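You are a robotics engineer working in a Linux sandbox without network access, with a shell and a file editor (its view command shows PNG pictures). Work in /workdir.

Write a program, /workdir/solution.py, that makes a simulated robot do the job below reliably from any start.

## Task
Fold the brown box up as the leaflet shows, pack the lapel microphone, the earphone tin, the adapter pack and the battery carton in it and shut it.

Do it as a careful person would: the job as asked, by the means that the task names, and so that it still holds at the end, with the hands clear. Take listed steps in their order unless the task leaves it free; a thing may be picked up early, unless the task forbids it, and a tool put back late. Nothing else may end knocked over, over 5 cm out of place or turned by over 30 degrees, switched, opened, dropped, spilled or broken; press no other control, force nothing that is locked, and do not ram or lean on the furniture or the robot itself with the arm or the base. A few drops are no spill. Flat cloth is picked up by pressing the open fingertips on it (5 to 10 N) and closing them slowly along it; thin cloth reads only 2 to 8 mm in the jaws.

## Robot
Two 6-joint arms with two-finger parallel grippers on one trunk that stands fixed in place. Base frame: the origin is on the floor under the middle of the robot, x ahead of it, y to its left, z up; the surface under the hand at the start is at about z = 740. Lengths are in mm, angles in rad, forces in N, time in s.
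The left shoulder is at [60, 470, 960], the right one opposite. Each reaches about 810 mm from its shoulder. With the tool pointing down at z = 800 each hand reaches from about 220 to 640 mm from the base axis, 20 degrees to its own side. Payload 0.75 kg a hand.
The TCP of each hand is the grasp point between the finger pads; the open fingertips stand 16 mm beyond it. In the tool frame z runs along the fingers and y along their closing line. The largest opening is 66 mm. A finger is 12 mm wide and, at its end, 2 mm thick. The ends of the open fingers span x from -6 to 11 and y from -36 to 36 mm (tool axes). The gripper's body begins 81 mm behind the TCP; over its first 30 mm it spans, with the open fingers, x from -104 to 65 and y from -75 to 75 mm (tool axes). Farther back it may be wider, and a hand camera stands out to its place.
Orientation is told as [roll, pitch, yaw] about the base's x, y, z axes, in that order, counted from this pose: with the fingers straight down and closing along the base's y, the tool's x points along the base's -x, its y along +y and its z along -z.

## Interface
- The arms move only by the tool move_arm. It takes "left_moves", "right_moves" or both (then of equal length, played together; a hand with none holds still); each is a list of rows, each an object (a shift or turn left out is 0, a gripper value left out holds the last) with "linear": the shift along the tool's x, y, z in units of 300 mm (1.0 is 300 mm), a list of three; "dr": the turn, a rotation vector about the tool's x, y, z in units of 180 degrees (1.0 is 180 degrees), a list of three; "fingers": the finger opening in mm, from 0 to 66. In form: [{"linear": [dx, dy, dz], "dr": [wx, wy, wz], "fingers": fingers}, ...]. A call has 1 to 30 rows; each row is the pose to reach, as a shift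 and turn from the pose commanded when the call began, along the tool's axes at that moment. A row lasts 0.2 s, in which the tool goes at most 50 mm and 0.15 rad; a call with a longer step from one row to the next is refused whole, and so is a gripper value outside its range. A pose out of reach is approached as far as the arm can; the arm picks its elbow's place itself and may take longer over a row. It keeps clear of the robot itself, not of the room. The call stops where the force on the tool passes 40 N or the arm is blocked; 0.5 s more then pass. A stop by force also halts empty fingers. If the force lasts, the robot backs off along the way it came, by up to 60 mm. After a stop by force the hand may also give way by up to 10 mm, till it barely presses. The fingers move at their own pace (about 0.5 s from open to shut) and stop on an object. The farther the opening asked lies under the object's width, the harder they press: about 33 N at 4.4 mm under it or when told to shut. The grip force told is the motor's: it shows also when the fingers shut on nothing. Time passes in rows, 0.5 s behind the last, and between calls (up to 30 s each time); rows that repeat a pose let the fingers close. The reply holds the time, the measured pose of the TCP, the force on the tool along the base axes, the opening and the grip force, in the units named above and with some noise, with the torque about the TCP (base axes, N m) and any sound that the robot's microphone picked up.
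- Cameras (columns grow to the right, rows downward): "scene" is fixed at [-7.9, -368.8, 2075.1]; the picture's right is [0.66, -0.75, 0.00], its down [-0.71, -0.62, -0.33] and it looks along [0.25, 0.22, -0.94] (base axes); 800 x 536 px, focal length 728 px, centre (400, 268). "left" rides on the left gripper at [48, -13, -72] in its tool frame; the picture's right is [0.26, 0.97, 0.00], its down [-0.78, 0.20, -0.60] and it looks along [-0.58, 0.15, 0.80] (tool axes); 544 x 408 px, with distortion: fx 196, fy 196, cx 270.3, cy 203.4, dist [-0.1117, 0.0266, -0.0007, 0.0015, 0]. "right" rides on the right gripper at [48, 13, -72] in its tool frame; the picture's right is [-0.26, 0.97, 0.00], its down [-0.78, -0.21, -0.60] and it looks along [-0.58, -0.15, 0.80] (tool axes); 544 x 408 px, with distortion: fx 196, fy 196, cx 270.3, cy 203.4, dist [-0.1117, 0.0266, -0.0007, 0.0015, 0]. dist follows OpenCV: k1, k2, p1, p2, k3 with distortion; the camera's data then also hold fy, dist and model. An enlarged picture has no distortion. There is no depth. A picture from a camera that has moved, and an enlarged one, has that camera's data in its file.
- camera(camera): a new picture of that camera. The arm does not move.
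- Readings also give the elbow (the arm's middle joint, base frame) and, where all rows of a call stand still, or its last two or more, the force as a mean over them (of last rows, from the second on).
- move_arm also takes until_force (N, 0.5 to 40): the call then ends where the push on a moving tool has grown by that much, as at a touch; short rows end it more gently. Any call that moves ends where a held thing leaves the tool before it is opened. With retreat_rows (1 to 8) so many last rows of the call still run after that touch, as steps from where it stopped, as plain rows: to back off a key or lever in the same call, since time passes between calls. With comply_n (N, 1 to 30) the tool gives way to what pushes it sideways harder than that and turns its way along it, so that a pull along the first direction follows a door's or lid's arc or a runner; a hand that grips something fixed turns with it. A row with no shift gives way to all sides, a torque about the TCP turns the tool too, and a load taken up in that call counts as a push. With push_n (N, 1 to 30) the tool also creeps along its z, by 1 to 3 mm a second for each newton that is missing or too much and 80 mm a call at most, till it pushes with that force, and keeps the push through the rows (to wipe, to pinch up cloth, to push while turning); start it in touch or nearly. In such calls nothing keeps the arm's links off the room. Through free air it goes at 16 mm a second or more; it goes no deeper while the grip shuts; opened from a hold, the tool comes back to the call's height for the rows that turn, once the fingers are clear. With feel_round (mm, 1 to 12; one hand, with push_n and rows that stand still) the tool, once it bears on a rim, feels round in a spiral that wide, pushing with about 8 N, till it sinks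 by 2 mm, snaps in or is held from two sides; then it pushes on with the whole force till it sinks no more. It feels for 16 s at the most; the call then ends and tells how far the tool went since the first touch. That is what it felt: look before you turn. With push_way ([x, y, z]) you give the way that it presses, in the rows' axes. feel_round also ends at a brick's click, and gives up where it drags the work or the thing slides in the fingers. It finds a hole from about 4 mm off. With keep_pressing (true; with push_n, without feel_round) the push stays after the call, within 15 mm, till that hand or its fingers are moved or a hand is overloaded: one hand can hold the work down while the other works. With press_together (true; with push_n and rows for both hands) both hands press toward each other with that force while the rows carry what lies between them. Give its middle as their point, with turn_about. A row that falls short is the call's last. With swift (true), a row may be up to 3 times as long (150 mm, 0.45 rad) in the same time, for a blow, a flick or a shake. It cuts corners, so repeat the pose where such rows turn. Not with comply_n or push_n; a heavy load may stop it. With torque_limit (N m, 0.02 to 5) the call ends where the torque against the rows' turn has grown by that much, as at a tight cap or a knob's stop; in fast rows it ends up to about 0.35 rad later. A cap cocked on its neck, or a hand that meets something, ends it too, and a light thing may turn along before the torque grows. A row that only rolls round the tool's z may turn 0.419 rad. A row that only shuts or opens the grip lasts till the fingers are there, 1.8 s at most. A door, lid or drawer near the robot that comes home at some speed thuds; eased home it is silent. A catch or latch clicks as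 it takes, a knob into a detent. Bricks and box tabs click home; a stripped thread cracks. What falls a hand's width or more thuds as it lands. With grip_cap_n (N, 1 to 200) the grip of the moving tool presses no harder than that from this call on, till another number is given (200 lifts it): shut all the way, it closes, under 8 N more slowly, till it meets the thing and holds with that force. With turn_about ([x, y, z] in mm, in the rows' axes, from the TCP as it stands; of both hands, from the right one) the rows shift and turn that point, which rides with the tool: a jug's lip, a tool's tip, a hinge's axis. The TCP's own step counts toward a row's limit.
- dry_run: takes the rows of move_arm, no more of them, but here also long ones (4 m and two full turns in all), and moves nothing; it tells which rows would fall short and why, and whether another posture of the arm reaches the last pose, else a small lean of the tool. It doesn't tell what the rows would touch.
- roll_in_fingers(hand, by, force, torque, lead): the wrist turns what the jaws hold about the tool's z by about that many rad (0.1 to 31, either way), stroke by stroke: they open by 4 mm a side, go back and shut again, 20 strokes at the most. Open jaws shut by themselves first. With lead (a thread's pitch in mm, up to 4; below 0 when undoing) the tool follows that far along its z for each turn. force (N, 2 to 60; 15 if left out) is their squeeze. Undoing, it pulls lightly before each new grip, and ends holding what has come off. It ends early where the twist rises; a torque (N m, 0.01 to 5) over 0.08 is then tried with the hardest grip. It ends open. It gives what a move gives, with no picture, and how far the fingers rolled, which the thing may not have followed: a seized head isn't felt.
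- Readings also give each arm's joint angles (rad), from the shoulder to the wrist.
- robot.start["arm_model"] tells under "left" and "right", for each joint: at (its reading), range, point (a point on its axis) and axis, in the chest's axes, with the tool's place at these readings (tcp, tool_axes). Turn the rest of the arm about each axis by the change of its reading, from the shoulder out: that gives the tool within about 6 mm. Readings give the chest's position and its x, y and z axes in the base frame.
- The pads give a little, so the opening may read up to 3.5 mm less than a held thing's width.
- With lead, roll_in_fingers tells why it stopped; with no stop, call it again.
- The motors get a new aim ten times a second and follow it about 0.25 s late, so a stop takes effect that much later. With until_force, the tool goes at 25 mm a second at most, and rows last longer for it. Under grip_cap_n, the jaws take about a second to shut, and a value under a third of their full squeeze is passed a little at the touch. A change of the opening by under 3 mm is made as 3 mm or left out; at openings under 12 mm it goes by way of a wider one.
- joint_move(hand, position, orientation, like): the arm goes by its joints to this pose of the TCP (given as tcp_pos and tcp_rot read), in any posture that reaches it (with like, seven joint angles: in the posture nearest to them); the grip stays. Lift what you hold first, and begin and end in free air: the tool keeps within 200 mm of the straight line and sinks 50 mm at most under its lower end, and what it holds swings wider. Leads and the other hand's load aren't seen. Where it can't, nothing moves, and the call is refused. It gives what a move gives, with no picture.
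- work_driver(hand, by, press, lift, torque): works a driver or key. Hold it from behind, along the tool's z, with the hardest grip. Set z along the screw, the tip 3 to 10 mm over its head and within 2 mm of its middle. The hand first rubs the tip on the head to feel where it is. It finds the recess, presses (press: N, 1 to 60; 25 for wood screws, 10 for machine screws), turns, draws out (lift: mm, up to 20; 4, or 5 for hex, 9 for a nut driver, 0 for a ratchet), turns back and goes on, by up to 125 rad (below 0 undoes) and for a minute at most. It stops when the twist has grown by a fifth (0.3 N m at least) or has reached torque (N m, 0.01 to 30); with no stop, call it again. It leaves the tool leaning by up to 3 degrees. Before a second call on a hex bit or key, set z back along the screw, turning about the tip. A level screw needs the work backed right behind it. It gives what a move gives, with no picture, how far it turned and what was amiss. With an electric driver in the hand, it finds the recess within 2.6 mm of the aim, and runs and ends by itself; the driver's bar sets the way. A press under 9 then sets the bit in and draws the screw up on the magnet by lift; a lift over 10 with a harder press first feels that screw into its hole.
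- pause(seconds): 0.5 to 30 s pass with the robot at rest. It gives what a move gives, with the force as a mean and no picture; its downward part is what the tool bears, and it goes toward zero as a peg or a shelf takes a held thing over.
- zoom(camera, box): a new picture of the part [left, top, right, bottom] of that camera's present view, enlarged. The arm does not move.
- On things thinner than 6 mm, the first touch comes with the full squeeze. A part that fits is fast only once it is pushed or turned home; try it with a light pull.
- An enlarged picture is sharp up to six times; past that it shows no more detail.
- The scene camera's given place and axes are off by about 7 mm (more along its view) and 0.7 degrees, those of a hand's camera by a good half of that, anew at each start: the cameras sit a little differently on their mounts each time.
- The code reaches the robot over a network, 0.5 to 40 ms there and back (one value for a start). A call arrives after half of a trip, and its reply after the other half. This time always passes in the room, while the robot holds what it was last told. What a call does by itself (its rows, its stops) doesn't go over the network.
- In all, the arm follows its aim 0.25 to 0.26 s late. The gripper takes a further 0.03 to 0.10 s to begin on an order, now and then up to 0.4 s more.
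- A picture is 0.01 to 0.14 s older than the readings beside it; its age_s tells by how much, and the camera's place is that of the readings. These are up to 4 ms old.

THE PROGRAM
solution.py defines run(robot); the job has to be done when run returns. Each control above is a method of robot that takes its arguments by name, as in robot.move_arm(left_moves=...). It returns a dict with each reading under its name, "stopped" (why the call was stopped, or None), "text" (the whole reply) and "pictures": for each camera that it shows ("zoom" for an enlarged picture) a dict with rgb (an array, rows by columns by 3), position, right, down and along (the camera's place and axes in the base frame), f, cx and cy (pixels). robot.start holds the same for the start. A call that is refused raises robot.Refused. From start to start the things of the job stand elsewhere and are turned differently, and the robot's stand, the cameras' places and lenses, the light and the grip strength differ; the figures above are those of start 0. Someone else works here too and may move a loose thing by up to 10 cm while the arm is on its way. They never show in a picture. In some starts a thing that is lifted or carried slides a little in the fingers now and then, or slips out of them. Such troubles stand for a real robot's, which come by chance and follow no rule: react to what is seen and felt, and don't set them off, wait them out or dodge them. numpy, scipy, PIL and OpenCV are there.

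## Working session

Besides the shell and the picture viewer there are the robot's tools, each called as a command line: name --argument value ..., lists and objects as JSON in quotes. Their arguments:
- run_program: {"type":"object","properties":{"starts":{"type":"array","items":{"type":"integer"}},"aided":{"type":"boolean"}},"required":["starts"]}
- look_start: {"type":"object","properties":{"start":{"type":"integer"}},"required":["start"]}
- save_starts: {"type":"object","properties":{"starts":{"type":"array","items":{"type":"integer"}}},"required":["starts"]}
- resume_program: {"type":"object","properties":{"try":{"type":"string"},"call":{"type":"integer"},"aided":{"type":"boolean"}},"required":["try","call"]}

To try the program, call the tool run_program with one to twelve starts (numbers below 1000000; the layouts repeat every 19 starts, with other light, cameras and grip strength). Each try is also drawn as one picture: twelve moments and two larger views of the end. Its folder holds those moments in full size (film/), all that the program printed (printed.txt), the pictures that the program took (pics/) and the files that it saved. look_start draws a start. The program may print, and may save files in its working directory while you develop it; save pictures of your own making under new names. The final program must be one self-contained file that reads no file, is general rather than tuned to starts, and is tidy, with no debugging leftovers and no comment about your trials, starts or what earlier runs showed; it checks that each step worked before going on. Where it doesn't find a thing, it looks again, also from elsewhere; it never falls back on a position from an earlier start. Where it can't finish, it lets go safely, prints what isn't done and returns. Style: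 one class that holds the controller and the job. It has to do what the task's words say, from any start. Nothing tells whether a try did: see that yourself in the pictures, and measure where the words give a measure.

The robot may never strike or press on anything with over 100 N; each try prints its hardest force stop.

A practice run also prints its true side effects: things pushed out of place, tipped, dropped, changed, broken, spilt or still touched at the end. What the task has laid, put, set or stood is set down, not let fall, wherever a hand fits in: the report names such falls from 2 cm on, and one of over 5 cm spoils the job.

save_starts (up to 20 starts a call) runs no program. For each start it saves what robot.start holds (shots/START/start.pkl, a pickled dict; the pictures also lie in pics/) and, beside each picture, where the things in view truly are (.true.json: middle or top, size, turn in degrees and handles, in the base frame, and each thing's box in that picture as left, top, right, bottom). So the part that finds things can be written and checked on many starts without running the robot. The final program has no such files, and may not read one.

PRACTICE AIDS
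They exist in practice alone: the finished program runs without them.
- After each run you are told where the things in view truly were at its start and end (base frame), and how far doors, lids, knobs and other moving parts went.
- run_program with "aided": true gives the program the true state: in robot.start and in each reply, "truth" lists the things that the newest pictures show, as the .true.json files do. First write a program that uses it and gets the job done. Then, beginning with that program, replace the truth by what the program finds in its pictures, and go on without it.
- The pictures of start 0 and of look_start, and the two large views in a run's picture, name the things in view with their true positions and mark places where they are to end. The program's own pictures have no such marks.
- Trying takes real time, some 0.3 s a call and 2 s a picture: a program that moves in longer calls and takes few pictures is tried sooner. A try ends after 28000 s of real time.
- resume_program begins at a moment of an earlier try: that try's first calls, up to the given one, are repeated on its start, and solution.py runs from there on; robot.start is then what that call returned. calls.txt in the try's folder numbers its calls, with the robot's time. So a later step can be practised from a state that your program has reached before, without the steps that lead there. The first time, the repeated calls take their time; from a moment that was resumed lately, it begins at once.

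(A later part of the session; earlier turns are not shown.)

```bash
cd /workdir && cat src/b_goods.py src/c_core.py
```

```text
# ---------------------------------------------------------------- the goods in a picture
# A thing's frame: origin in its middle, x across it, y along it, z up.

# Size, radius of the corners, heights between which the colour is at its widest, colour, place in the box.
Thing = namedtuple("Thing", "size corner flank colour spot")
GOODS = {"lapel microphone": Thing((46, 82, 21), 8.0, (-4.5, 4.5), "blue", (34, -26)),
         "earphone tin": Thing((49, 49, 20), 24.5, (7, 10), "white", (34, 50)),
         "adapter pack": Thing((36, 74, 20), 0.5, (-10, 10), "yellow", (-36, -29)),
         "battery carton": Thing((32, 56, 18), 0.5, (-9, 9), "green", (-36, 46))}
FOOT = TABLE + 3.5                     # between the heights of the goods' tray and the box's floor


def body(thing, whole=False):
    """Points that span a thing, or what has its colour."""
    half, ways = np.array(thing.size) / 2, np.radians(np.arange(7.5, 360, 15))
    ways = np.c_[np.cos(ways), np.sin(ways)]
    rim = np.sign(ways) * (half[:2] - thing.corner) + thing.corner * ways
    return np.array([(x, y, z) for x, y in rim for z in ((-half[2], half[2]) if whole else thing.flank)])


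def jaws_frame(thing, G):
    """A frame in the middle of a thing with x along the way to shut the jaws and y level; and the thing's width that way."""
    across = 0 if abs(G[2, 0]) < 0.7 else 2
    x = G[:3, across]
    if thing.size[0] == thing.size[1]:
        across = 0 if abs(G[2, 2]) > 0.5 else 2
        x = np.eye(3)[0] if lies_flat(G) else G[:3, 2] if across else unit(np.cross([0, 0, 1], G[:3, 2]))
    x = x if x[0] > 0 else -x
    y = unit(np.cross([0, 0, 1], x))
    return pose(np.column_stack([x, y, np.cross(x, y)]), G[:3, 3]), thing.size[across]


def lies_flat(G):
    return abs(G[2, 2]) > 0.98


def tint(rgb, colour):
    """How strongly each pixel has a colour, and levels at which to part that from the rest."""
    rgb = cv2.GaussianBlur(rgb, (0, 0), 0.7).astype(np.float32)
    grey = rgb[(abs(warmth(rgb) - 0.03) < 0.08) & (rgb.mean(2) > 70)]
    r, g, b = (rgb * np.median(grey) / np.median(grey, axis=0)).transpose(2, 0, 1)
    if colour == "white":
        return np.minimum(r, b), np.linspace(0.8 * np.median(grey), 235, 8)
    more, less, levels = {"blue": (b, r, (0.1, 0.16, 0.24)), "green": (g, np.maximum(r, b), (0.05, 0.09, 0.14)),
                          "yellow": (np.minimum(r, g), b, (0.2, 0.3, 0.42))}[colour]
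    return (more - less) / (more + less + 40), levels


def patches(picture, camera, thing):
    """Each patch of a thing's colour and about its size: a first guess at the thing's pose, and
    planes through the camera that enclose the patch."""
    image, levels = tint(picture["rgb"], thing.colour)
    ways = np.radians(np.arange(0, 360, 10))
    ways = np.c_[np.cos(ways), np.sin(ways)]
    for level in levels:
        mask = (image > level).astype(np.uint8)
        for contour in cv2.findContours(mask, cv2.RETR_LIST, cv2.CHAIN_APPROX_SIMPLE)[0]:
            if cv2.contourArea(contour, oriented=True) > -60:
                continue
            rays = rays_of(picture, camera, cv2.convexHull(contour)[:, 0] + 0.5)
            centre, sides, turn = cv2.minAreaRect(np.float32(at_height(camera, rays, FOOT + 0.7 * thing.size[2])))
            if 0.5 * thing.size[1] < max(sides) < 1.8 * thing.size[1] and min(sides) > 0.4 * thing.size[0]:
                along = unit(rays.mean(0))
                across = np.array([unit(np.cross(along, camera[:3, 1])), unit(np.cross(along, np.cross(along, camera[:3, 1])))])
                reach = (rays @ across.T / (rays @ along)[:, None] @ ways.T).max(0) + 0.3 / picture["f"]
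                normals = (ways @ across - np.outer(reach, along)) / np.hypot(1, reach)[:, None]
                yield (pose(rz(np.radians(turn + 90 * (sides[0] > sides[1]))), [*centre, FOOT + thing.size[2] / 2]),
                       np.c_[normals, -normals @ camera[:3, 3]])


def fit_thing(thing, planes, start, free):
    """Moves a thing, by some of the six parts of a nudge, till it touches the planes from inside.
    Gives how badly it then fits (0 is perfect) and its pose."""
    points, parts = body(thing), np.eye(6)[list(free)] * [1, 1, 1, 6, 6, 6]

    def gaps(x):
        return np.r_[(carry(nudged(start, x @ parts), points) @ planes[:, :3].T).max(0) + planes[:, 3], 0.02 * x]

    fit = least_squares(gaps, np.zeros(len(parts)), loss="cauchy", max_nfev=30)
    return np.log1p((fit.fun[:len(planes)] / 1.5) ** 2).mean(), nudged(start, fit.x @ parts)


def find_thing(picture, camera, thing, near, reach=330):
    """The patch that is most like a thing lying flat, within reach of a place: how badly it fits,
    the thing's pose and the patch's planes. None if there is no such patch."""
    found = [(*fit_thing(thing, planes, start, (0, 1, 5)), planes) for start, planes in patches(picture, camera, thing)
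             if np.linalg.norm(start[:2, 3] - near[:2]) < reach]
    return min(found, key=lambda f: f[0] + np.linalg.norm(f[1][:2, 3] - near[:2]) / 400, default=None)
# ---------------------------------------------------------------- the controller and the job

JOINT_STIFFNESS = np.array([90.0, 250.0, 230.0, 45.0, 140.0, 15.0]) * 1000      # N mm a rad
JOINT_ERROR = np.radians([1.2, 0.4, 0.5, 2.0, 1.5, 1.2])
MOUNT_ERROR = np.array([3.0, 3.0, 6.0, 2.5, 2.5, 2.5])
FRONT = ("front wall", "wall top", "inner wall")
LOCKED = {"front wall": 89.5, "wall top": 80.0, "inner wall": 99.0, "near side": 90.0, "far side": 90.0,
          "near front ear": 89.5, "far front ear": 89.5}
ROLL = [(62, 55, 16), (72, 66, 18), (78, 78, 20), (82, 90, 30), (84, 90, 45), (86, 90, 60), (88, 90, 75)]
PARKING = {"left": [(300, 520, 1000), (540, 600, 920)],
           "right": [(300, -520, 1000), (360, -770, 950), (60, -890, 950), (-240, -770, 950)]}


class GiveUp(Exception):
    """A step that can't be done."""


class Upset(Exception):
    """Something is not as the step under way took it to be."""


class BoxPacker:
    def __init__(self, robot):
        self.robot = robot
        self.reply = robot.start
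        self.scene = robot.start["pictures"]["scene"]
        self.scene_camera = camera_pose(self.scene)
        self.command = {h: self.read_pose(h) for h in HANDS}
        self.wanted = {h: self.read_joints(h) for h in HANDS}
        self.trim = {h: np.zeros(3) for h in HANDS}
        self.way = {h: np.zeros(6) for h in HANDS}
        self.push = {h: np.zeros(3) for h in HANDS}
        self.zero = {h: np.zeros(6) for h in HANDS}
        self.mount = {h: inv(self.read_pose(h)) @ camera_pose(robot.start["pictures"][h]) for h in HANDS}
        self.told_mount = dict(self.mount)
        self.parked = {h: self.out_of_sight(h) for h in HANDS}
        self.holder = None
        self.carrying = False
        self.sounds = ""
        self.box = None
        self.table_edge = self.leaflet = self.brown_room = None
        self.goods = {}
        self.first_seen = {}
        self.set_down = set()
        self.angle = dict.fromkeys(FOLDS, 0.0)
        self.seen = dict(self.angle)
        self.locked = ()
        self.place = None

    # -------- readings

    def take(self, reply):
        self.reply = reply
        self.sounds += str(reply.get("heard", ""))

    def read_pose(self, hand):
        roll, pitch, yaw = self.reply[hand + "_tcp_rot"]
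        return pose(rz(yaw) @ ry(pitch) @ rx(roll) @ DOWN, self.reply[hand + "_tcp_pos"])

    def read_joints(self, hand):
        told = np.delete(self.reply[hand + "_joint angles"], 2)
        finer = inverse(hand, self.read_pose(hand))
        return finer if finer is not None and abs(finer - told).max() < 0.01 else told

    def tip(self, hand):
        """Where the fingertips truly are."""
        return forward(hand, self.read_joints(hand) + self.zero[hand]) @ TIP

    def target(self, hand):
        """Where the fingertips were last sent."""
        return forward(hand, self.wanted[hand] + self.zero[hand]) @ TIP

    def joints_for(self, hand, tip):
        q = inverse(hand, tip @ inv(TIP))
        if q is None or (q - self.zero[hand] < JOINT_LOW).any() or (q - self.zero[hand] > JOINT_HIGH).any():
            raise Upset(f"the {hand} hand can't reach {tip[:3, 3].round()}")
        return q - self.zero[hand]

    # -------- moving

    def send(self, joints, fingers=None, push=None, **options):
        """Plays lists of joint angles. Each joint is led by its lag and by what it
        takes for the fingertips to push with the force given. Openings and forces are given for
        each row or once for all; a force given once is taken up evenly."""
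        count = max(len(qs) for qs in joints.values())
        forces = {}
        for hand in joints:
            force = np.asarray((push or {}).get(hand, self.push[hand]), float)
            forces[hand] = force if force.ndim == 2 else np.linspace(self.push[hand], force, count + 1)[1:]
        if self.holder and self.holder not in joints:
            forces[self.holder] = [0, 0, self.push[self.holder][2]] - sum(forces.values()) * [1, 1, 0]
            joints = {**joints, self.holder: [self.wanted[self.holder]]}
        rows = [{} for _ in range(count)]
        for hand, qs in joints.items():
            openings = np.broadcast_to((fingers or {}).get(hand), count)
            for row, q, force, opening in zip(rows, list(qs) + [qs[-1]] * count, forces[hand], openings):
                self.way[hand] = np.clip(self.way[hand] + (q - self.wanted[hand]) / np.radians(0.1), -1, 1)
                self.wanted[hand], self.push[hand] = q, force
                lead = lag(hand, q, self.way[hand]) + force @ jacobian(hand, q) / JOINT_STIFFNESS
                row[hand] = (shift(self.trim[hand]) @ forward(hand, q + lead), opening)
        self.play(rows, options)

    def play(self, rows, options):
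        """Plays rows that give a pose and an opening for each moving hand. Card that slides out of
        the jaws stops a call as a lost load does; the rows then go on."""
        while rows:
            steps, last = [], self.command
            for i, row in enumerate(rows):
                parts = int(max(max(np.divide(apart(last[h], T), (49, 0.145))) for h, (T, _) in row.items())) + 1
                steps += [(i + (k + 1) // parts, {h: (blend(last[h], T, (k + 1) / parts), opening) for h, (T, opening) in row.items()})
                          for k in range(parts)]
                last = {h: T for h, (T, _) in row.items()}
            steps, call = steps[:20], {h + "_moves": [] for h in rows[0]}
            for _, row in steps:
                for hand, (T, opening) in row.items():
                    step = inv(self.command[hand]) @ T
                    call[hand + "_moves"].append({"linear": (step[:3, 3] / 300).tolist(), "dr": (rotvec(step[:3, :3]) / np.pi).tolist(),
                                                  **({} if opening is None else {"fingers": float(opening)})})
            self.take(self.robot.move_arm(**call, **options))
            stop = self.reply["stopped"] or ("out of reach" if "out of reach" in self.reply["text"] else "")
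            if not stop:
                self.command = {**self.command, **{h: T for h, (T, _) in steps[-1][1].items()}}
                rows = rows[steps[-1][0]:]
                continue
            self.stop_note()
            self.command = {h: self.read_pose(h) for h in HANDS}
            if "left the tool" in stop and not self.carrying:
                rows = rows[steps[int(re.search(r"row (\d+)", stop).group(1)) - 1][0]:] or rows[-1:]
                continue
            for hand in set(HANDS) - {self.holder}:
                self.wanted[hand] = self.read_joints(hand)
                self.push[hand], self.trim[hand], self.way[hand] = np.zeros(3), np.zeros(3), np.zeros(6)
            raise Upset(stop)

    def swing(self, fingers=None, **tips):
        """Takes hands to poses by the shortest turn of their joints."""
        ends = {h: self.joints_for(h, T) for h, T in tips.items()}
        self.trim.update({h: np.zeros(3) for h in tips})
        count = max(int(max(abs(q - self.wanted[h]) / [0.07, 0.07, 0.09, 0.13, 0.13, 0.14])) + 1 for h, q in ends.items())
        self.send({h: np.linspace(self.wanted[h], q, count + 1)[1:] for h, q in ends.items()}, fingers)

    def glide(self, speed=100.0, fingers=None, push=None, **paths):
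        """Takes hands through poses along straight lines, at `speed` mm a second. Openings and
        forces may be given for each pose."""
        paths = {h: [self.target(h)] + (p if isinstance(p, list) else [p]) for h, p in paths.items()}
        joints, along = {h: [] for h in paths}, []
        for i in range(len(next(iter(paths.values()))) - 1):
            gaps = [apart(p[i], p[i + 1]) for p in paths.values()]
            count = int(max(max(mm, 120 * rad) for mm, rad in gaps) / (0.2 * speed)) + 1
            along += [i + (k + 1) / count for k in range(count)]
            for h, p in paths.items():
                joints[h] += [self.joints_for(h, blend(p[i], p[i + 1], (k + 1) / count)) for k in range(count)]
        fingers = {h: spread([w[0], *w], along) if np.ndim(w) else w for h, w in (fingers or {}).items()}
        push = {h: spread([self.push[h], *f], along) if np.ndim(f) == 2 else f for h, f in (push or {}).items()}
        self.send(joints, fingers, push)

    def lean_on(self, **forces):
        """Changes the force (N, base axes) with which hands push where they are."""
        self.send({h: [self.wanted[h]] * 3 for h in forces}, push=forces)

    def settle(self, *hands, within=0.8, tries=4):
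        """Corrects the command of hands in free air till they are where they were sent."""
        for _ in range(tries):
            off = [h for h in hands if apart(self.tip(h), self.target(h))[0] > within]
            if not off:
                return
            for h in off:
                miss = (self.target(h) - self.tip(h))[:3, 3]
                turn = self.joints_for(h, shift(miss) @ self.target(h)) - self.wanted[h]
                self.way[h] = np.clip(self.way[h] + turn / np.radians(0.1), -1, 1)
                self.trim[h] = self.trim[h] + miss
            self.send({h: [self.wanted[h]] for h in off})

    def firmer(self, hand, limit, axes=1):
        """The push, up to `limit` N, that would take a hand under a load to where it was sent."""
        J, miss = jacobian(hand, self.wanted[hand]), (self.target(hand) - self.tip(hand))[:3, 3] * axes
        force = self.push[hand] + 0.9 * np.linalg.solve(J / JOINT_STIFFNESS @ J.T + 0.15 * np.eye(3), miss)
        return force * limit / max(np.linalg.norm(force), limit)

    def follow(self, hand, poses, openings=None, limit=11.0):
        """Takes a hand through poses against a load, pushing harder where it falls behind."""
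        for i, T in enumerate(poses):
            self.glide(40, openings and {hand: [openings[i]]}, {hand: self.firmer(hand, limit)}, **{hand: T})
            self.note(hand, f"f{i} {self.push[hand].round()}", self.frame)

    def insist(self, hand, limit=11.0, within=2.5, tries=3):
        """Pushes on till a hand under a load is where it was sent."""
        for _ in range(tries):
            if apart(self.tip(hand), self.target(hand))[0] > within:
                self.lean_on(**{hand: self.firmer(hand, limit)})
                self.note(hand, f"insist {self.push[hand].round()}", self.frame)

    def grip(self, hand, opening, force=200):
        """Opens or shuts the jaws; they press with `force` N at the most till the next grip."""
        self.send({hand: [self.wanted[hand]] * 3}, {hand: opening}, grip_cap_n=force)
        return self.reply[hand + "_gripper_width"]

    # -------- looking

    def out_of_sight(self, hand):
        """The resting pose in which an arm hides least of the work from the scene camera."""
        work = np.array([(x, y, TABLE) for x in range(290, 600, 50) for y in range(-330, 460, 50)])
        column, row = np.clip(project(self.scene, self.scene_camera, work), 0, np.array(self.scene["rgb"].shape[1::-1]) - 1).astype(int).T
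        poses = [pose(rz(np.arctan2(y - SHOULDER[hand][1], x - SHOULDER[hand][0])) @ DOWN, [x, y, z]) for x, y, z in PARKING[hand]]
        hidden = [covered(self.scene, self.scene_camera, arm_shapes(hand, self.joints_for(hand, T)))[row, column].mean() for T in poses]
        print("hidden", hand, np.round(hidden, 2))
        return poses[np.argmin(hidden + 0.015 * np.arange(len(poses)))]

    def look(self, hand):
        """A hand camera's picture, and the joint angles it was taken at."""
        picture = self.robot.camera(camera=hand)["pictures"][hand]
        return picture, inverse(hand, camera_pose(picture) @ inv(self.told_mount[hand]))

    def look_down(self, points, margin):
        """The scene camera's enlarged view of some points and of `margin` mm round them."""
        px = project(self.scene, self.scene_camera, points)
        size = np.array(self.scene["rgb"].shape[1::-1])
        half = np.ptp(px, axis=0) / 2 + margin * self.scene["f"] / np.linalg.norm(points[0] - self.scene_camera[:3, 3])
        half = size * min((half / size).max(), 0.5)
        middle = np.clip((px.min(0) + px.max(0)) / 2, half, size - half)
        return self.robot.zoom(camera="scene", box=np.r_[middle - half, middle + half].tolist())["pictures"]["zoom"]

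    def box_corners(self, angles=None):
        return on_slabs(slab_motions(self.box, angles or self.angle), slab_points()[0])

    def evidence(self, picture, camera):
        """What in a picture speaks for card. The table's rim, the leaflet's drawings and parts of the room are brown as well."""
        points = at_height(camera, rays_of(picture, camera, np.indices(picture["rgb"].shape[1::-1]).T + 0.5), TABLE)
        x, y = points.transpose(2, 0, 1)
        inward = x - self.table_edge[0] - self.table_edge[1] * y
        plain = (abs(inward + 5) > 13) & (x < self.leaflet[0] + self.leaflet[1] * y)
        if camera is not self.scene_camera:
            return card_evidence(picture["rgb"], plain, inward < -5, np.zeros_like(plain))
        if self.brown_room is not None:
            plain &= sample(self.brown_room, project(self.scene, camera, np.dstack([points, np.full_like(x, TABLE)]))) < 0.5
        arms = [shape for h in HANDS for shape in arm_shapes(h, self.read_joints(h) + self.zero[h])]
        return card_evidence(picture["rgb"], plain, inward < -5, covered(picture, camera, arms))

    def learn_room(self):
        """Notes, while the blank lies flat, the free strip of the table and what else is brown in the scene camera's view."""
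        picture = self.robot.camera(camera="scene")["pictures"]["scene"]
        self.table_edge, self.leaflet = free_strip(picture, self.scene_camera, self.box)
        blank = cv2.dilate(paint(picture, self.scene_camera, slab_motions(self.box, self.angle)), np.ones((7, 7), np.uint8))
        brown = np.float32((self.evidence(picture, self.scene_camera)[0] > 0.3) & (blank == 0))
        self.brown_room = cv2.dilate(cv2.erode(brown, np.ones((4, 4), np.uint8)), np.ones((7, 7), np.uint8))

    def check_box(self):
        """Makes sure that the box is still where it was last seen."""
        picture = self.look_down(self.box_corners(), 40)
        view = picture, self.scene_camera, self.evidence(picture, self.scene_camera)
        box, _ = fit_box(*view, self.box, [self.angle], [])
        gain = likeness(*view, box, self.angle) - likeness(*view, self.box, self.angle)
        self.check_note(picture, box, gain)
        if gain > 800 and np.greater(apart(box, self.box), (8, 0.07)).any():
            raise Upset("the box has moved")

    def see(self, *outcomes):
        """Finds the box's pose and fold angles anew. They may be as last seen, as the step since
        then meant them to be, or as in another of its possible outcomes."""
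        guesses = [dict(self.angle), self.seen] + [{**self.angle, **outcome} for outcome in outcomes]
        loose = [fold for fold in FOLDS if fold not in self.locked and any(abs(guess[fold]) > 1.5 for guess in guesses)]
        results = []
        for margin, folds in ((50, loose), (200, loose), (50, loose), (50, FOLDS), (None, FOLDS)):
            if margin:
                picture, camera = self.look_down(np.concatenate([self.box_corners(guess) for guess in guesses]), margin), self.scene_camera
            else:
                picture, camera = self.look_from("right", carry(self.box, [0, 30, 0]), 300)
                self.park()
            evidence = self.evidence(picture, camera)
            box, angle = fit_box(picture, camera, evidence, self.box, guesses, folds)
            moved = apart(box, self.box)[0]
            results.append((misfit(picture, camera, evidence, box, angle) + (moved > 200) + 0.1 * (margin == 200), box, angle))
            self.see_note(picture, camera, guesses, *results[-1])
            self.box = box if moved <= 200 else self.box
            if moved < 40 and results[-1][0] < 0.04:
                break
        wrong, self.box, self.seen = min(results[::-1], key=lambda result: round(result[0] / 0.04 - 0.5))
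        self.angle.update(self.seen)
        if wrong > 0.25:
            raise GiveUp("making out the box")

    def look_from(self, hand, place, distance, style=(15, 0, 0)):
        """A hand camera's picture of a place that the fingers point at, and the camera's pose."""
        self.swing(fingers={hand: 66}, **{hand: self.within_reach(hand, pose(aim(*style), place) @ shift([0, 0, -distance]))})
        return self.look_now(hand)

    def look_now(self, hand):
        picture, q = self.look(hand)
        return picture, forward(hand, q + self.zero[hand]) @ self.mount[hand]

    def find_blank(self):
        """Looks for the flat blank with the scene camera and, unless that shows it clearly, with the hands'."""
        self.swing(fingers={h: 66 for h in HANDS}, **self.parked)
        found = [search_blank(self.robot.camera(camera="scene")["pictures"]["scene"], self.scene_camera)]
        for hand in HANDS if found[0][1] < 0.6 else ():
            found.append(search_blank(*self.look_from(hand, [430, -100 * MIRROR[hand], TABLE], 260)))
            self.park()
        self.box, match = max(found, key=lambda f: f[1])
        print("blank", self.box[:3, 3], np.degrees(yaw_of(self.box)), match)
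        return match > 0.3

    def calibrate(self):
        """Looks at the flat blank with all cameras and works out where it lies, where the cameras
        truly sit and by how much each joint's reading is off. Tells whether the views agree."""
        def from_the_scene():
            coarse = inv(self.box) @ self.scene_camera
            fit = fit_rim(self.look_down(self.box_corners(), 50), coarse, 0.3)
            print("scene fit", bool(fit))
            return inv(fit[0] if fit else coarse)

        before, views, bounds = from_the_scene(), [], {}
        spots = {"left": [(-90, 60, 110, 20, -40, -40), (-60, 170, 80, 5, -40, 35), (-40, 60, 120, 20, -80, -120),
                          (-80, 0, 70, 30, -30, -80), (-70, 230, 130, 15, -100, -60), (-110, 110, 130, 25, 0, 10)],
                 "right": [(-90, -70, 110, 20, 40, 40), (-70, -110, 80, 10, 40, -30), (-30, -90, 120, 20, 80, 120),
                           (-80, 0, 70, 35, 30, 80), (-60, -170, 130, 15, 90, 60), (-120, -60, 130, 25, 10, -10)]}
        for hand in HANDS:
            pictures = []
            for x, y, z, lean, heading, roll in spots[hand]:
                self.swing(**{hand: self.within_reach(hand, pose(aim(lean, heading, roll), carry(self.box, [x, y, z])))})
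                picture, q = self.look(hand)
                pictures.append(picture)
                fit = fit_rim(picture, inv(self.box) @ forward(hand, q) @ self.told_mount[hand])
                print(hand, None if fit is None else np.sqrt(fit[1].diagonal()).max().round(1), end="; ")
                if fit is not None:
                    views.append((hand, q, fit[0], np.linalg.cholesky(np.linalg.inv(fit[1] + 0.3 * np.eye(6))).T))
            bounds[hand] = (pictures[0], fingertip_bounds(pictures, self.told_mount[hand]))
            self.park(hand)
        after = from_the_scene()
        print("scene", np.round(apart(before, after), 3))
        if np.greater(apart(before, after), (4, 0.02)).any():
            return False

        def unpack(x):
            box = pose(rz(x[2] / 200) @ self.box[:3, :3], self.box[:3, 3] + [x[0], x[1], 0])
            zero = {h: x[3 + 12 * i:9 + 12 * i] * JOINT_ERROR for i, h in enumerate(HANDS)}
            mount = {h: self.told_mount[h] @ nudged(np.eye(4), x[9 + 12 * i:15 + 12 * i] * MOUNT_ERROR)
                     for i, h in enumerate(HANDS)}
            return box, zero, mount

        def misses(x):
            box, zero, mount = unpack(x)
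            out = [x[:3] / 20, x[3:]]
            for hand, q, seen, weight in views:
                T = inv(box) @ forward(hand, q + zero[hand]) @ mount[hand]
                out.append(weight @ np.r_[T[:3, 3] - seen[:3, 3], 200 * rotvec(T[:3, :3] @ seen[:3, :3].T)])
            for hand, (picture, found) in bounds.items():
                for end, (ways, reach) in zip(FINGER_ENDS, found):
                    out.append((project(picture, mount[hand], end) @ ways.T).max(0) - reach)
            return np.concatenate(out)

        fit = least_squares(misses, np.zeros(27), loss="soft_l1", f_scale=2.0)
        print("\ncal rms", fit.fun[27:-20].std().round(2), "fingers", fit.fun[-20:].round(1), "box", unpack(fit.x)[0][:3, 3], np.degrees(yaw_of(unpack(fit.x)[0])).round(2))
        if min(sum(view[0] == hand for view in views) for hand in HANDS) < 3 or np.median(abs(fit.fun)) > 2:
            return False
        self.box, self.zero, self.mount = unpack(fit.x)
        print({h: np.degrees(z).round(1) for h, z in self.zero.items()}, (fit.x[9:15] * MOUNT_ERROR).round(1), (fit.x[21:27] * MOUNT_ERROR).round(1), np.median(abs(fit.fun)).round(2))
        self.scene_camera = self.box @ inv(after)
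        return True

    def within_reach(self, hand, tip):
        """The pose, leant away from the shoulder if it would else need a nearly straight arm."""
        out = tip[:3, 3] - SHOULDER[hand]
        more = rotmat(np.radians(1) * unit([out[1], -out[0], 0]))
        for _ in range(45):
            if np.linalg.norm(carry(tip, [0, 0, -WRIST_TO_TCP - TIP[2, 3]]) - SHOULDER[hand]) < 580:
                break
            tip = pose(more @ tip[:3, :3], tip[:3, 3])
        return tip
```

```bash
cd /workdir && cat src/d_fold.py
```

```text
    # -------- holding the blank

    def crease(self, panel, along=0.0):
        """A crease's frame in the room, as the panel it hangs on stands now."""
        return self.box @ folded(self.angle)[PANELS[panel][0]] @ crease_of(panel) @ shift([0, along, 0])

    def room(self, tip):
        """How far a hand's body is from the table, the robot's stand and the leaflet, which leans back."""
        x, y, z = carry(tip, HAND).T
        foot, slope = self.leaflet
        return min((z - TABLE).min(), np.maximum(x - STAND[0], z - STAND[1]).min(), (foot + slope * y + 0.55 * (z - TABLE) - x).min())

    def easiest(self, hand, plan, choices):
        """The first choice for which the arm goes comfortably and clear through all the plan's poses."""
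        margins = []
        for choice in choices:
            poses = plan(choice)
            margins.append(min(min(ease(hand, T), self.room(T) - 10) for T in poses) - 25 * winds_round(hand, poses))
            if margins[-1] >= 0:
                break
        print("  easiest", hand, choices[int(np.argmax(margins))], np.round(max(margins), 1))
        return choices[int(np.argmax(margins))]

    def on_card(self, x, y, lean, heading, roll=0, z=CARD):
        """Pose with the lowest corner of the shut fingertips at a place of the box frame."""
        R = aim(lean, heading, heading + roll)
        return self.box @ pose(R, [x, y, z]) @ shift([HALF_TIP, 2, 0] * np.clip(10 * R[2], -1, 1))

    def press(self, force, **tips):
        """Sets shut fingertips down on the card and presses it on the table."""
        self.swing(fingers={h: 0 for h in tips}, **{h: shift([0, 0, 110]) @ T for h, T in tips.items()})
        self.check_box()
        self.glide(**{h: shift([0, 0, 10]) @ T for h, T in tips.items()})
        self.glide(speed=25, **tips)
        self.lean_on(**{h: [0, 0, -force] for h in tips})
        self.check_box()

    def hold(self, hand, x, y, lean, heading, roll=0, force=12):
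        """One hand holds the box down while the other works."""
        def plan(style):
            return [shift([0, 0, z]) @ self.on_card(x, y, *style, roll) for z in (0, 110)]

        styles = [(lean + more, heading - turn * np.sign(heading)) for more in (0, 2, 4, 6) for turn in (0, 8)]
        self.press(force, **{hand: plan(self.easiest(hand, plan, styles))[0]})
        self.holder = hand

    def lift_off(self, *hands):
        self.holder = None
        self.lean_on(**{h: [0, 0, 0] for h in hands})
        self.glide(**{h: shift([0, 0, 110]) @ self.target(h) for h in hands})

    def let_go(self, *hands):
        """Lifts hands off the box, once the others are out of the way, and parks them."""
        for other in set(HANDS) - set(hands):
            self.park(other)
        self.lift_off(*hands)
        self.park()

    def park(self, *hands):
        self.swing(**{h: self.parked[h] for h in hands or HANDS})

    def slide(self, goal, weight):
        """Slides the box to a pose with one hand on its lid and one on its floor, each pressing with
        `weight` N. It goes in short steps, as a fingertip that falls behind wedges itself on the table."""
        motion, tips = goal @ inv(self.box), {}
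        for hand, x, y, heading, roll in [("left", 0, 250, -120, 0), ("right", -30, -10, 75, 180)]:
            def plan(lean):
                return [shift([0, 0, z]) @ M @ self.on_card(x, y, lean, heading, roll) for M in (np.eye(4), motion) for z in (0, 110)]

            tips[hand] = plan(self.easiest(hand, plan, range(12, 40, 3)))[0]
        self.press(weight, **tips)
        tips = {h: shift((self.tip(h) - T)[:3, 3] * [1, 1, 0]) @ T for h, T in tips.items()}
        ways = {h: (motion @ T - T)[:3, 3] for h, T in tips.items()}
        self.lean_on(**{h: weight * (0.6 * way / (np.linalg.norm(way) + 2) - [0, 0, 1]) for h, way in ways.items()})
        for f in np.linspace(0, 1, int(max(map(np.linalg.norm, ways.values())) / 12) + 2)[1:]:
            self.glide(speed=40, **{h: blend(self.box, goal, f) @ inv(self.box) @ T for h, T in tips.items()})
            self.note("left", f"slid {self.push['left'].round()}"), self.note("right", f"slid {self.push['right'].round()}")
            for _ in range(1 if f < 1 else 3):
                if max(np.linalg.norm((self.tip(h) - self.target(h))[:2, 3]) for h in HANDS) > 3:
                    self.lean_on(**{h: [*self.firmer(h, weight + 8, [1, 1, 0])[:2], -weight] for h in HANDS})
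        self.box = goal
        self.let_go(*HANDS)

    # -------- folding

    def jaws(self, frame, side, tilt, skew):
        """Tool axes with the jaws across a crease: `side` (1 or -1) says which finger is the outer
        one, `tilt` leans the fingers toward the free edge and `skew` along the crease (degrees)."""
        upright = np.column_stack([[0, side, 0], [side, 0, 0], [0, 0, -1]])
        return frame[:3, :3] @ ry(-np.radians(tilt)) @ rx(np.radians(skew)) @ upright

    def finger_at(self, frame, side, tilt, skew, out, up, offset):
        """Pose with the lower corner of a fingertip, `offset` mm outward of the jaws' middle, at a
        place across a crease."""
        R = self.jaws(frame, side, tilt, skew)
        return pose(R, carry(frame, [out, 0, up])) @ shift([np.sign(R[2, 0]) * HALF_TIP * min(abs(skew) / 3, 1), -side * offset, 0])

    def astride(self, frame, side, skew, inner, outer):
        """Pose and opening with the inner and the outer fingertip at places (out, up) across a crease."""
        out, up = np.subtract(outer, inner)
        opening = np.hypot(out, up)
        return self.finger_at(frame, side, np.degrees(np.arctan2(up, out)), skew, *inner, -opening / 2), opening

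    def prise(self, hand, frame, width, squeeze, upto=37, back=12.5, inward=5, clinch=0):
        """Raises a flat panel: one fingertip presses behind the crease, the other grips the panel's
        edge, and the hand rolls over the first; `clinch` is a harder squeeze for the end. Tells
        whether the edge stayed in the jaws."""
        def rolled(angle, style):
            side, first, last = style
            a = np.radians(angle)
            edge = (width * np.cos(a), width * np.sin(a) - CARD / 2 + 0.3) if angle else (66 - back, -CARD / 2 + 0.3)
            return self.astride(frame, side, first + (last - first) * angle / upto, (-back, CARD / 2), edge)[0]

        skews = range(-40, 41, 10)
        styles = sorted(((side, a, b) for side in (1, -1) for a in skews for b in skews),
                        key=lambda k: 2 * abs(k[1]) + abs(k[1] - k[2]) + 8 * self.turned_in(hand, rolled(0, (k[0], 0, 0))))
        style = self.easiest(hand, lambda k: [shift([0, 0, 70]) @ rolled(0, k)] + [rolled(a, k) for a in np.linspace(0, upto, 6)], styles)
        start, poses = rolled(0, style), [rolled(a, style) for a in np.arange(upto, 0, -4)[::-1]]
        toward_shoulder = frame[:2, 0] @ unit(start[:2, 3] - SHOULDER[hand][:2]) > 0.3     # such a roll takes weight off the fingertip
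        self.swing(fingers={hand: 66}, **{hand: shift([0, 0, 70]) @ start})
        self.glide(**{hand: shift([0, 0, 9]) @ start})
        self.glide(speed=15, **{hand: shift([0, 0, 3]) @ start})
        self.settle(hand)
        self.glide(speed=15, **{hand: start})
        self.lean_on(**{hand: [0, 0, -12]})
        self.grip(hand, width - 14, squeeze)
        self.lean_on(**{hand: [0, 0, -16] - inward * frame[:3, 0]})
        self.note(hand, f"shut {self.reply[hand + '_wrist_force']}", frame)
        self.glide(speed=30, push={hand: [self.push[hand] - [0, 0, 6 * toward_shoulder]] * (len(poses) - 1) + [self.push[hand]]}, **{hand: poses})
        self.note(hand, f"rolled {self.reply[hand + '_wrist_force']}", frame)
        if clinch:
            self.grip(hand, width - 14, clinch)
            self.note(hand, "clinched", frame)
        self.wait(7)
        opening = self.reply[hand + "_gripper_width"]
        self.send({hand: [self.wanted[hand]] * 2}, {hand: min(opening + 7, 66)}, {hand: [[0, 0, -5], [0, 0, 0]]})
        self.note(hand, "open", frame)
        self.glide(**{hand: shift([0, 0, 80]) @ self.target(hand)})
        self.grip(hand, 66)
        return opening > width - 12

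    def turned_in(self, hand, tip):
        """How much a hand's small camera faces away from its own shoulder, from -1 to 1."""
        return tip[:3, 0] @ unit(tip[:3, 3] - SHOULDER[hand])

    def standing(self, panel, angles):
        """A panel's frame in the room (as its crease's, but turned with it) if some folds were at these angles."""
        return self.box @ folded({**self.angle, **angles})[panel] @ crease_of(panel)

    def behind(self, panel, angles, R, finger, out, along):
        """Where the tip of a finger (1 or -1) is when it lies `out` and `along` from a panel's
        crease and the finger touches the panel's outside; R holds the tool's axes."""
        frame = self.standing(panel, angles)
        points = (FINGER * [1, finger, 1]) @ R.T @ frame[:3, :3] + [out, along, 0]
        corners = carry(inv(crease_of(panel)), [(x, y, 0) for x, y in PANELS[panel][3]])
        over = (points[:, 0] <= corners[:, 0].max()) & (points[:, 1] >= corners[:, 1].min()) & (points[:, 1] <= corners[:, 1].max())
        return carry(frame, [out, along, -CARD / 2 - points[over, 2].max(initial=0)])

    def wait(self, seconds):
        self.take(self.robot.pause(seconds=seconds))

    def under(self, crease, panel, angles, R, finger, overlap):
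        """Where the tip of a finger (1 or -1) is when it touches a raised panel from outside,
        `overlap` mm from the free edge; R holds the tool's axes."""
        root, _, edge = face = carry(inv(crease) @ self.standing(panel, angles), [[f * width_of(panel), 0, -CARD / 2] for f in (0, 0.5, 1)])
        points = (FINGER * [1, finger, 1]) @ R.T @ crease[:3, :3]
        low = max(edge[2] - overlap * (1 if edge[0] > root[0] else unit(edge - root)[2]), 1.0)
        up = low - points[:, 2].min()
        points = points[up + points[:, 2] < max(edge[2], low) + 1.5]
        return carry(crease, [(np.interp(up + points[:, 2], face[:, 2], face[:, 0]) - points[:, 0]).max(), 0, up])

    def hook(self, hand, crease, panel, stages, styles, seconds, force=11):
        """Gets the outer fingertip under a raised panel's edge, takes the panel through stages of
        fold angles, holds it at the last and lets it come back."""
        gap = carry(inv(crease) @ self.standing(panel, stages[0]), [width_of(panel), 0, -CARD / 2])[2]

        def hooked(stage, style):
            side, first, skew = style
            R = self.jaws(crease, side, np.interp(sum(stage.values()), [30, 90], [first, -15]), skew)
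            overlap = np.interp(sum(stage.values()), [30, 65], [min(gap - 1, 16), 16])
            return pose(R, self.under(crease, panel, stage, R, side, overlap)) @ shift([0, -33 * side, 0])

        def path(style):
            poses = [hooked(stage, style) for stage in stages]
            beside = shift(9 * crease[:3, 0]) @ poses[0]
            bite = [shift(-d * crease[:3, 0]) @ T for d, T in zip((2, 2.5, 2), poses)]
            return [shift([0, 0, 80]) @ beside, beside] + bite + poses[3:]

        above, beside, *poses = path(self.easiest(hand, path, styles))
        self.swing(fingers={hand: 66}, **{hand: above})
        self.glide(**{hand: shift([0, 0, 5]) @ beside})
        self.glide(speed=15, **{hand: beside})
        self.settle(hand, tries=2)
        self.note(hand, "beside", crease)
        self.frame = crease
        self.follow(hand, poses)
        self.insist(hand, force, 2.0, 5)
        self.wait(seconds)
        self.note(hand, "held", crease)
        back = [T for T, stage in zip(poses, stages) if sum(stage.values()) > 0.45 * sum(stages[-1].values())][::-1]
        self.glide(speed=60, push={hand: [0, 0, 0]}, **{hand: back + [shift(8 * crease[:3, 0]) @ back[-1]]})
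        self.note(hand, "back", crease)
        self.glide(**{hand: shift([0, 0, 80]) @ self.target(hand)})

    def fold_over(self, panel, along, upto, styles):
        """Takes a raised panel so far over that it comes back to the angle wanted."""
        start = self.angle[panel] if self.angle[panel] > 36 else 13.0
        stages = [{panel: a} for a in (start, start + 10, *np.arange(upto, start + 18, -16)[::-1])]
        self.hook("left", self.crease(panel, along), panel, stages, styles, 8, 22)
        self.angle[panel] = sprung_back(upto)

    def fold_ear(self, end, which, upto=146):
        """Sweeps an ear in with the outer fingertip, then takes it on with the inner one and
        squeezes it toward its side."""
        panel, side, hand = f"{end} {which} ear", end + " side", "right" if which == "front" else "left"
        wall, start, outer = self.standing(side, {}), self.angle[panel], ENDS[end] * -MIRROR[hand]
        up = np.sign(self.crease(panel)[2, 1])
        outward, away = self.crease(side)[:3, 0], self.crease(panel)[:3, 0]

        def sweeping(angle, style):
            """Low at first and rising, or the side would lean in and the ear dig into the card under it."""
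            R = self.jaws(self.crease(side), outer, *style)
            height = max(-15, 44 * np.sin(np.radians(style[0])) - 16) + np.interp(angle, [0, 50], [0, 9])
            return pose(R, self.behind(panel, {panel: angle}, R, outer, 42, up * height)) @ shift([0, -22 * outer, 0])

        def squeezing(angle, style):
            """The hand's pose and opening."""
            R = self.jaws(self.crease(side), outer, *style)
            inner = self.behind(panel, {panel: angle}, R, -outer, 40, -7 * up)
            to_wall = (inner - self.behind(side, {}, R, outer, 22, 0)) @ wall[:3, 2] / -(outer * R[:, 1] @ wall[:3, 2])
            opening = np.clip(to_wall + np.interp(angle, [100, 125], [14, 0]), 0, 66)
            return pose(R, inner) @ shift([0, outer * opening / 2, 0]), opening

        styles = [(tilt, -outer * skew) for tilt in (0, 6, 12, 18, 24, 30) for skew in (28, 34, 40)]
        first = self.easiest(hand, lambda k: [shift([0, 0, 70] + 16 * outward) @ sweeping(start, k), sweeping(45, k), sweeping(100, k)], styles)
        second = self.easiest(hand, lambda k: [squeezing(a, k)[0] for a in (35, 90, upto)], styles)
        beside = shift(16 * outward) @ sweeping(start, first)
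        self.swing(fingers={hand: 44}, **{hand: shift([0, 0, 70]) @ beside})
        self.glide(**{hand: beside})
        self.settle(hand)
        self.note(hand, "behind")
        self.glide(speed=40, **{hand: [sweeping(a, first) for a in np.linspace(start, 50, 7)]})
        self.note(hand, "50")
        self.glide(speed=40, **{hand: [sweeping(a, first) for a in np.linspace(60, 100, 5)]})
        self.note(hand, "swept")
        self.check_box()
        again, opening = squeezing(35, second)
        self.glide(**{hand: [shift(35 * away) @ sweeping(60, first)]})
        self.glide(fingers={hand: opening}, **{hand: [shift(25 * away) @ again, again]})
        self.note(hand, "again")
        poses, openings = zip(*[squeezing(a, second) for a in np.linspace(40, upto, 12)])
        self.glide(speed=40, fingers={hand: openings}, **{hand: list(poses)})
        self.note(hand, f"squeezed {openings[-1]:.1f}")
        self.wait(10)
        self.note(hand, "held")
        poses, openings = zip(*[squeezing(a, second) for a in np.linspace(upto - 12, 65, 6)])
        self.glide(speed=60, fingers={hand: openings}, **{hand: list(poses)})
        self.note(hand, "back")
        self.glide(**{hand: shift([0, 0, 70]) @ self.target(hand)})
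        self.angle[panel] = 86.0

    def either_way(self, hand, frame, skews):
        """Ways to set the jaws across a crease, first those with the small camera toward the shoulder."""
        sides = sorted((1, -1), key=lambda side: self.turned_in(hand, pose(self.jaws(frame, side, 0, 0), frame[:3, 3])))
        return [(side, skew) for skew in skews for side in sides]

    def feel_table(self, hand):
        """Lets the fingertips sink on the table just under them. Gives how much higher than their aim they stay."""
        self.lean_on(**{hand: [0, 0, -10]})
        self.note(hand, "table", self.frame)
        return self.tip(hand)[2, 3] - self.target(hand)[2, 3]

    def raise_front_wall(self):
        """Takes the front wall up against the ears by its raised edge, then pushes on close above
        the wall top, so that the crease under that gives and not the one over it."""
        hand, crease, flat = "right", self.crease("front wall", -40), self.angle["front wall"] < 12
        rest = np.array([0, 1, 5] if flat else [self.angle[p] for p in FRONT])
        rising = [] if flat else [(rest, 24)]
        rising += [([a, rest[1] + b, rest[2] + b], out) for a, b, out in
                   [(10, 4, 35), (22, 6, 31), (42, 6, 24), (66, 6, 20), (90, 6, 18)] if a > rest[0] + 1]
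        bending = [((90, top, 22), out) for top, out in [(20, 18), (40, 17), (60, 15), (80, 12)]]

        def pushing(stage, out, style):
            side, tilt, skew = style
            R = self.jaws(crease, side, tilt, skew)
            return pose(R, self.behind("inner wall", dict(zip(FRONT, stage)), R, side, out, -40)) @ shift([0, -33 * side, 0])

        styles = [(side, tilt, skew) for tilt in (-40, -34) for side, skew in self.either_way(hand, crease, (0, 10, -10, 20))]
        style = self.easiest(hand, lambda k: [pushing(*stage, k) for stage in rising + bending], styles)
        poses = [pushing(*stage, style) for stage in rising + bending]
        beside = self.finger_at(crease, *style, 113, 4, 33) if flat else shift(24 * crease[:3, 0]) @ poses[0]
        self.swing(fingers={hand: 66}, **{hand: shift([0, 0, 60]) @ beside})
        self.glide(**{hand: shift([0, 0, 5]) @ beside})
        self.glide(speed=15, **{hand: beside})
        self.frame = crease
        if flat:
            beside = shift([0, 0, self.feel_table(hand) + 2]) @ beside
            self.glide(speed=15, push={hand: [0, 0, 0]}, **{hand: [shift([0, 0, 4]) @ beside, beside]})
            self.settle(hand, tries=3)
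            self.note(hand, "beside", crease)
            self.follow(hand, [shift([0, 0, z] - inward * crease[:3, 0]) @ beside for inward, z in ((7, 0), (14, 0), (16, 5), (23, 10))])
        self.follow(hand, poses[:len(rising)])
        for T in poses[len(rising):]:
            self.follow(hand, [T], limit=22)
            self.insist(hand, 22, 4.0)
        self.wait(6)
        self.note(hand, "held", crease)
        self.glide(speed=60, push={hand: [0, 0, 0]}, **{hand: [shift([0, 0, 15] + 15 * crease[:3, 0]) @ poses[-1], shift([0, 0, 25] + 70 * crease[:3, 0]) @ poses[-1]]})
        self.note(hand, "back", crease)
        self.angle.update(zip(FRONT, (51, 43, 13)))

    def roll_front_wall(self):
        """One fingertip rolls the inner wall over the ears while the other backs the front wall.
        An inner wall that is curled already has to clear the ears first."""
        hand, crease = "right", self.crease("front wall", -50)

        def outside(panel, angles, out):
            return carry(inv(crease) @ self.standing(panel, angles), [out, 0, -CARD / 2])[::2]

        def rolling(front, top, inner, style):
            """The hand's pose and opening. With no angle for the inner wall it keeps off that."""
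            side, skew = style
            R, angles = self.jaws(crease, side, -38, skew), dict(zip(FRONT, (front, top, inner or 0)))
            if inner is None:
                return pose(R, self.behind("front wall", angles, R, side, 32, -50)) @ shift([0, -side * 33, 0]), 66
            if top + inner < 90 or front <= 70:
                return pose(R, self.behind("inner wall", angles, R, -side, 33, -50)) @ shift([0, side * 25, 0]), 50
            return self.astride(crease, side, skew, outside("inner wall", angles, np.interp(top + inner, [90, 180], [35, 31])),
                                outside("front wall", angles, np.interp(top + inner, [90, 180], [30, 18])))

        rest = np.array([self.angle[p] for p in FRONT])
        if rest[0] > 78:
            stages = [(90, 90, 40)]
        elif rest[1:].sum() > 88:
            stages = [(a, 0, None) for a in (48, 60, 70, 80, 89)] + [(89, 60, 45), (89, 65, 55), (89, 78, 62), (89, 88, 75)]
        else:
            stages = [rest] + [np.maximum(rest, stage) for stage in ROLL if sum(stage) > rest.sum() + 8]
        style = self.easiest(hand, lambda k: [rolling(*stage, k)[0] for stage in stages], self.either_way(hand, crease, (10, 5, 0, 15, -10, 20, -20)))
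        poses, openings = zip(*[rolling(*stage, style) for stage in stages])
        aside = crease[:3, 0] * (0.65 if rest[0] > 78 else 1)
        self.swing(fingers={hand: openings[0]}, **{hand: shift(32 * aside + [0, 0, 45]) @ poses[0]})
        self.glide(**{hand: shift(12 * aside) @ poses[0]})
        self.note(hand, "before", crease)
        self.frame = crease
        self.follow(hand, poses, openings)
        self.seat_tabs(hand, crease, style[0])

    def seat_tabs(self, hand, crease, side):
        """The jaws squeeze the rolled wall just above the floor, where alone its tabs don't jam on
        their way to the slots; the inner finger then draws them down."""
        low, openings = zip(*[self.astride(crease, side, 18, (-w, 4), (1.4, 4)) for w in (27, 20, 14, 8)])
        self.glide(speed=30, fingers={hand: 28}, push={hand: [0, 0, 0]}, **{hand: shift([0, 0, 18]) @ low[0]})
        for _ in range(3):
            self.follow(hand, low[:1], openings[:1])
            self.insist(hand, 11, 1.5)
            self.follow(hand, low[1:], openings[1:])
            self.grip(hand, 0)
            self.note(hand, "shut", crease)
            for lift in (4, 8, 11):
                if self.reply[hand + "_gripper_width"] > 9.5:
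                    self.glide(speed=15, **{hand: shift([0, 0, lift]) @ low[-1]})
                    self.note(hand, f"up {lift}", crease)
            for tilt in (0, 6, 12):
                if "click" not in self.sounds:
                    self.glide(speed=15, **{hand: shift([0, 0, -2]) @ self.finger_at(crease, side, tilt, 18, -3.3, 4, 0)})
                    self.note(hand, f"down {tilt}", crease)
            self.wait(3)
            self.note(hand, "held", crease)
            self.glide(speed=40, fingers={hand: 28}, push={hand: [0, 0, 0]}, **{hand: shift([0, 0, 4]) @ low[1]})
            self.note(hand, "open", crease)
            if "click" in self.sounds:
                break
        self.angle.update({p: LOCKED[p] for p in FRONT})
        self.glide(fingers={hand: 44}, **{hand: shift([0, 0, 90]) @ low[1]})
```

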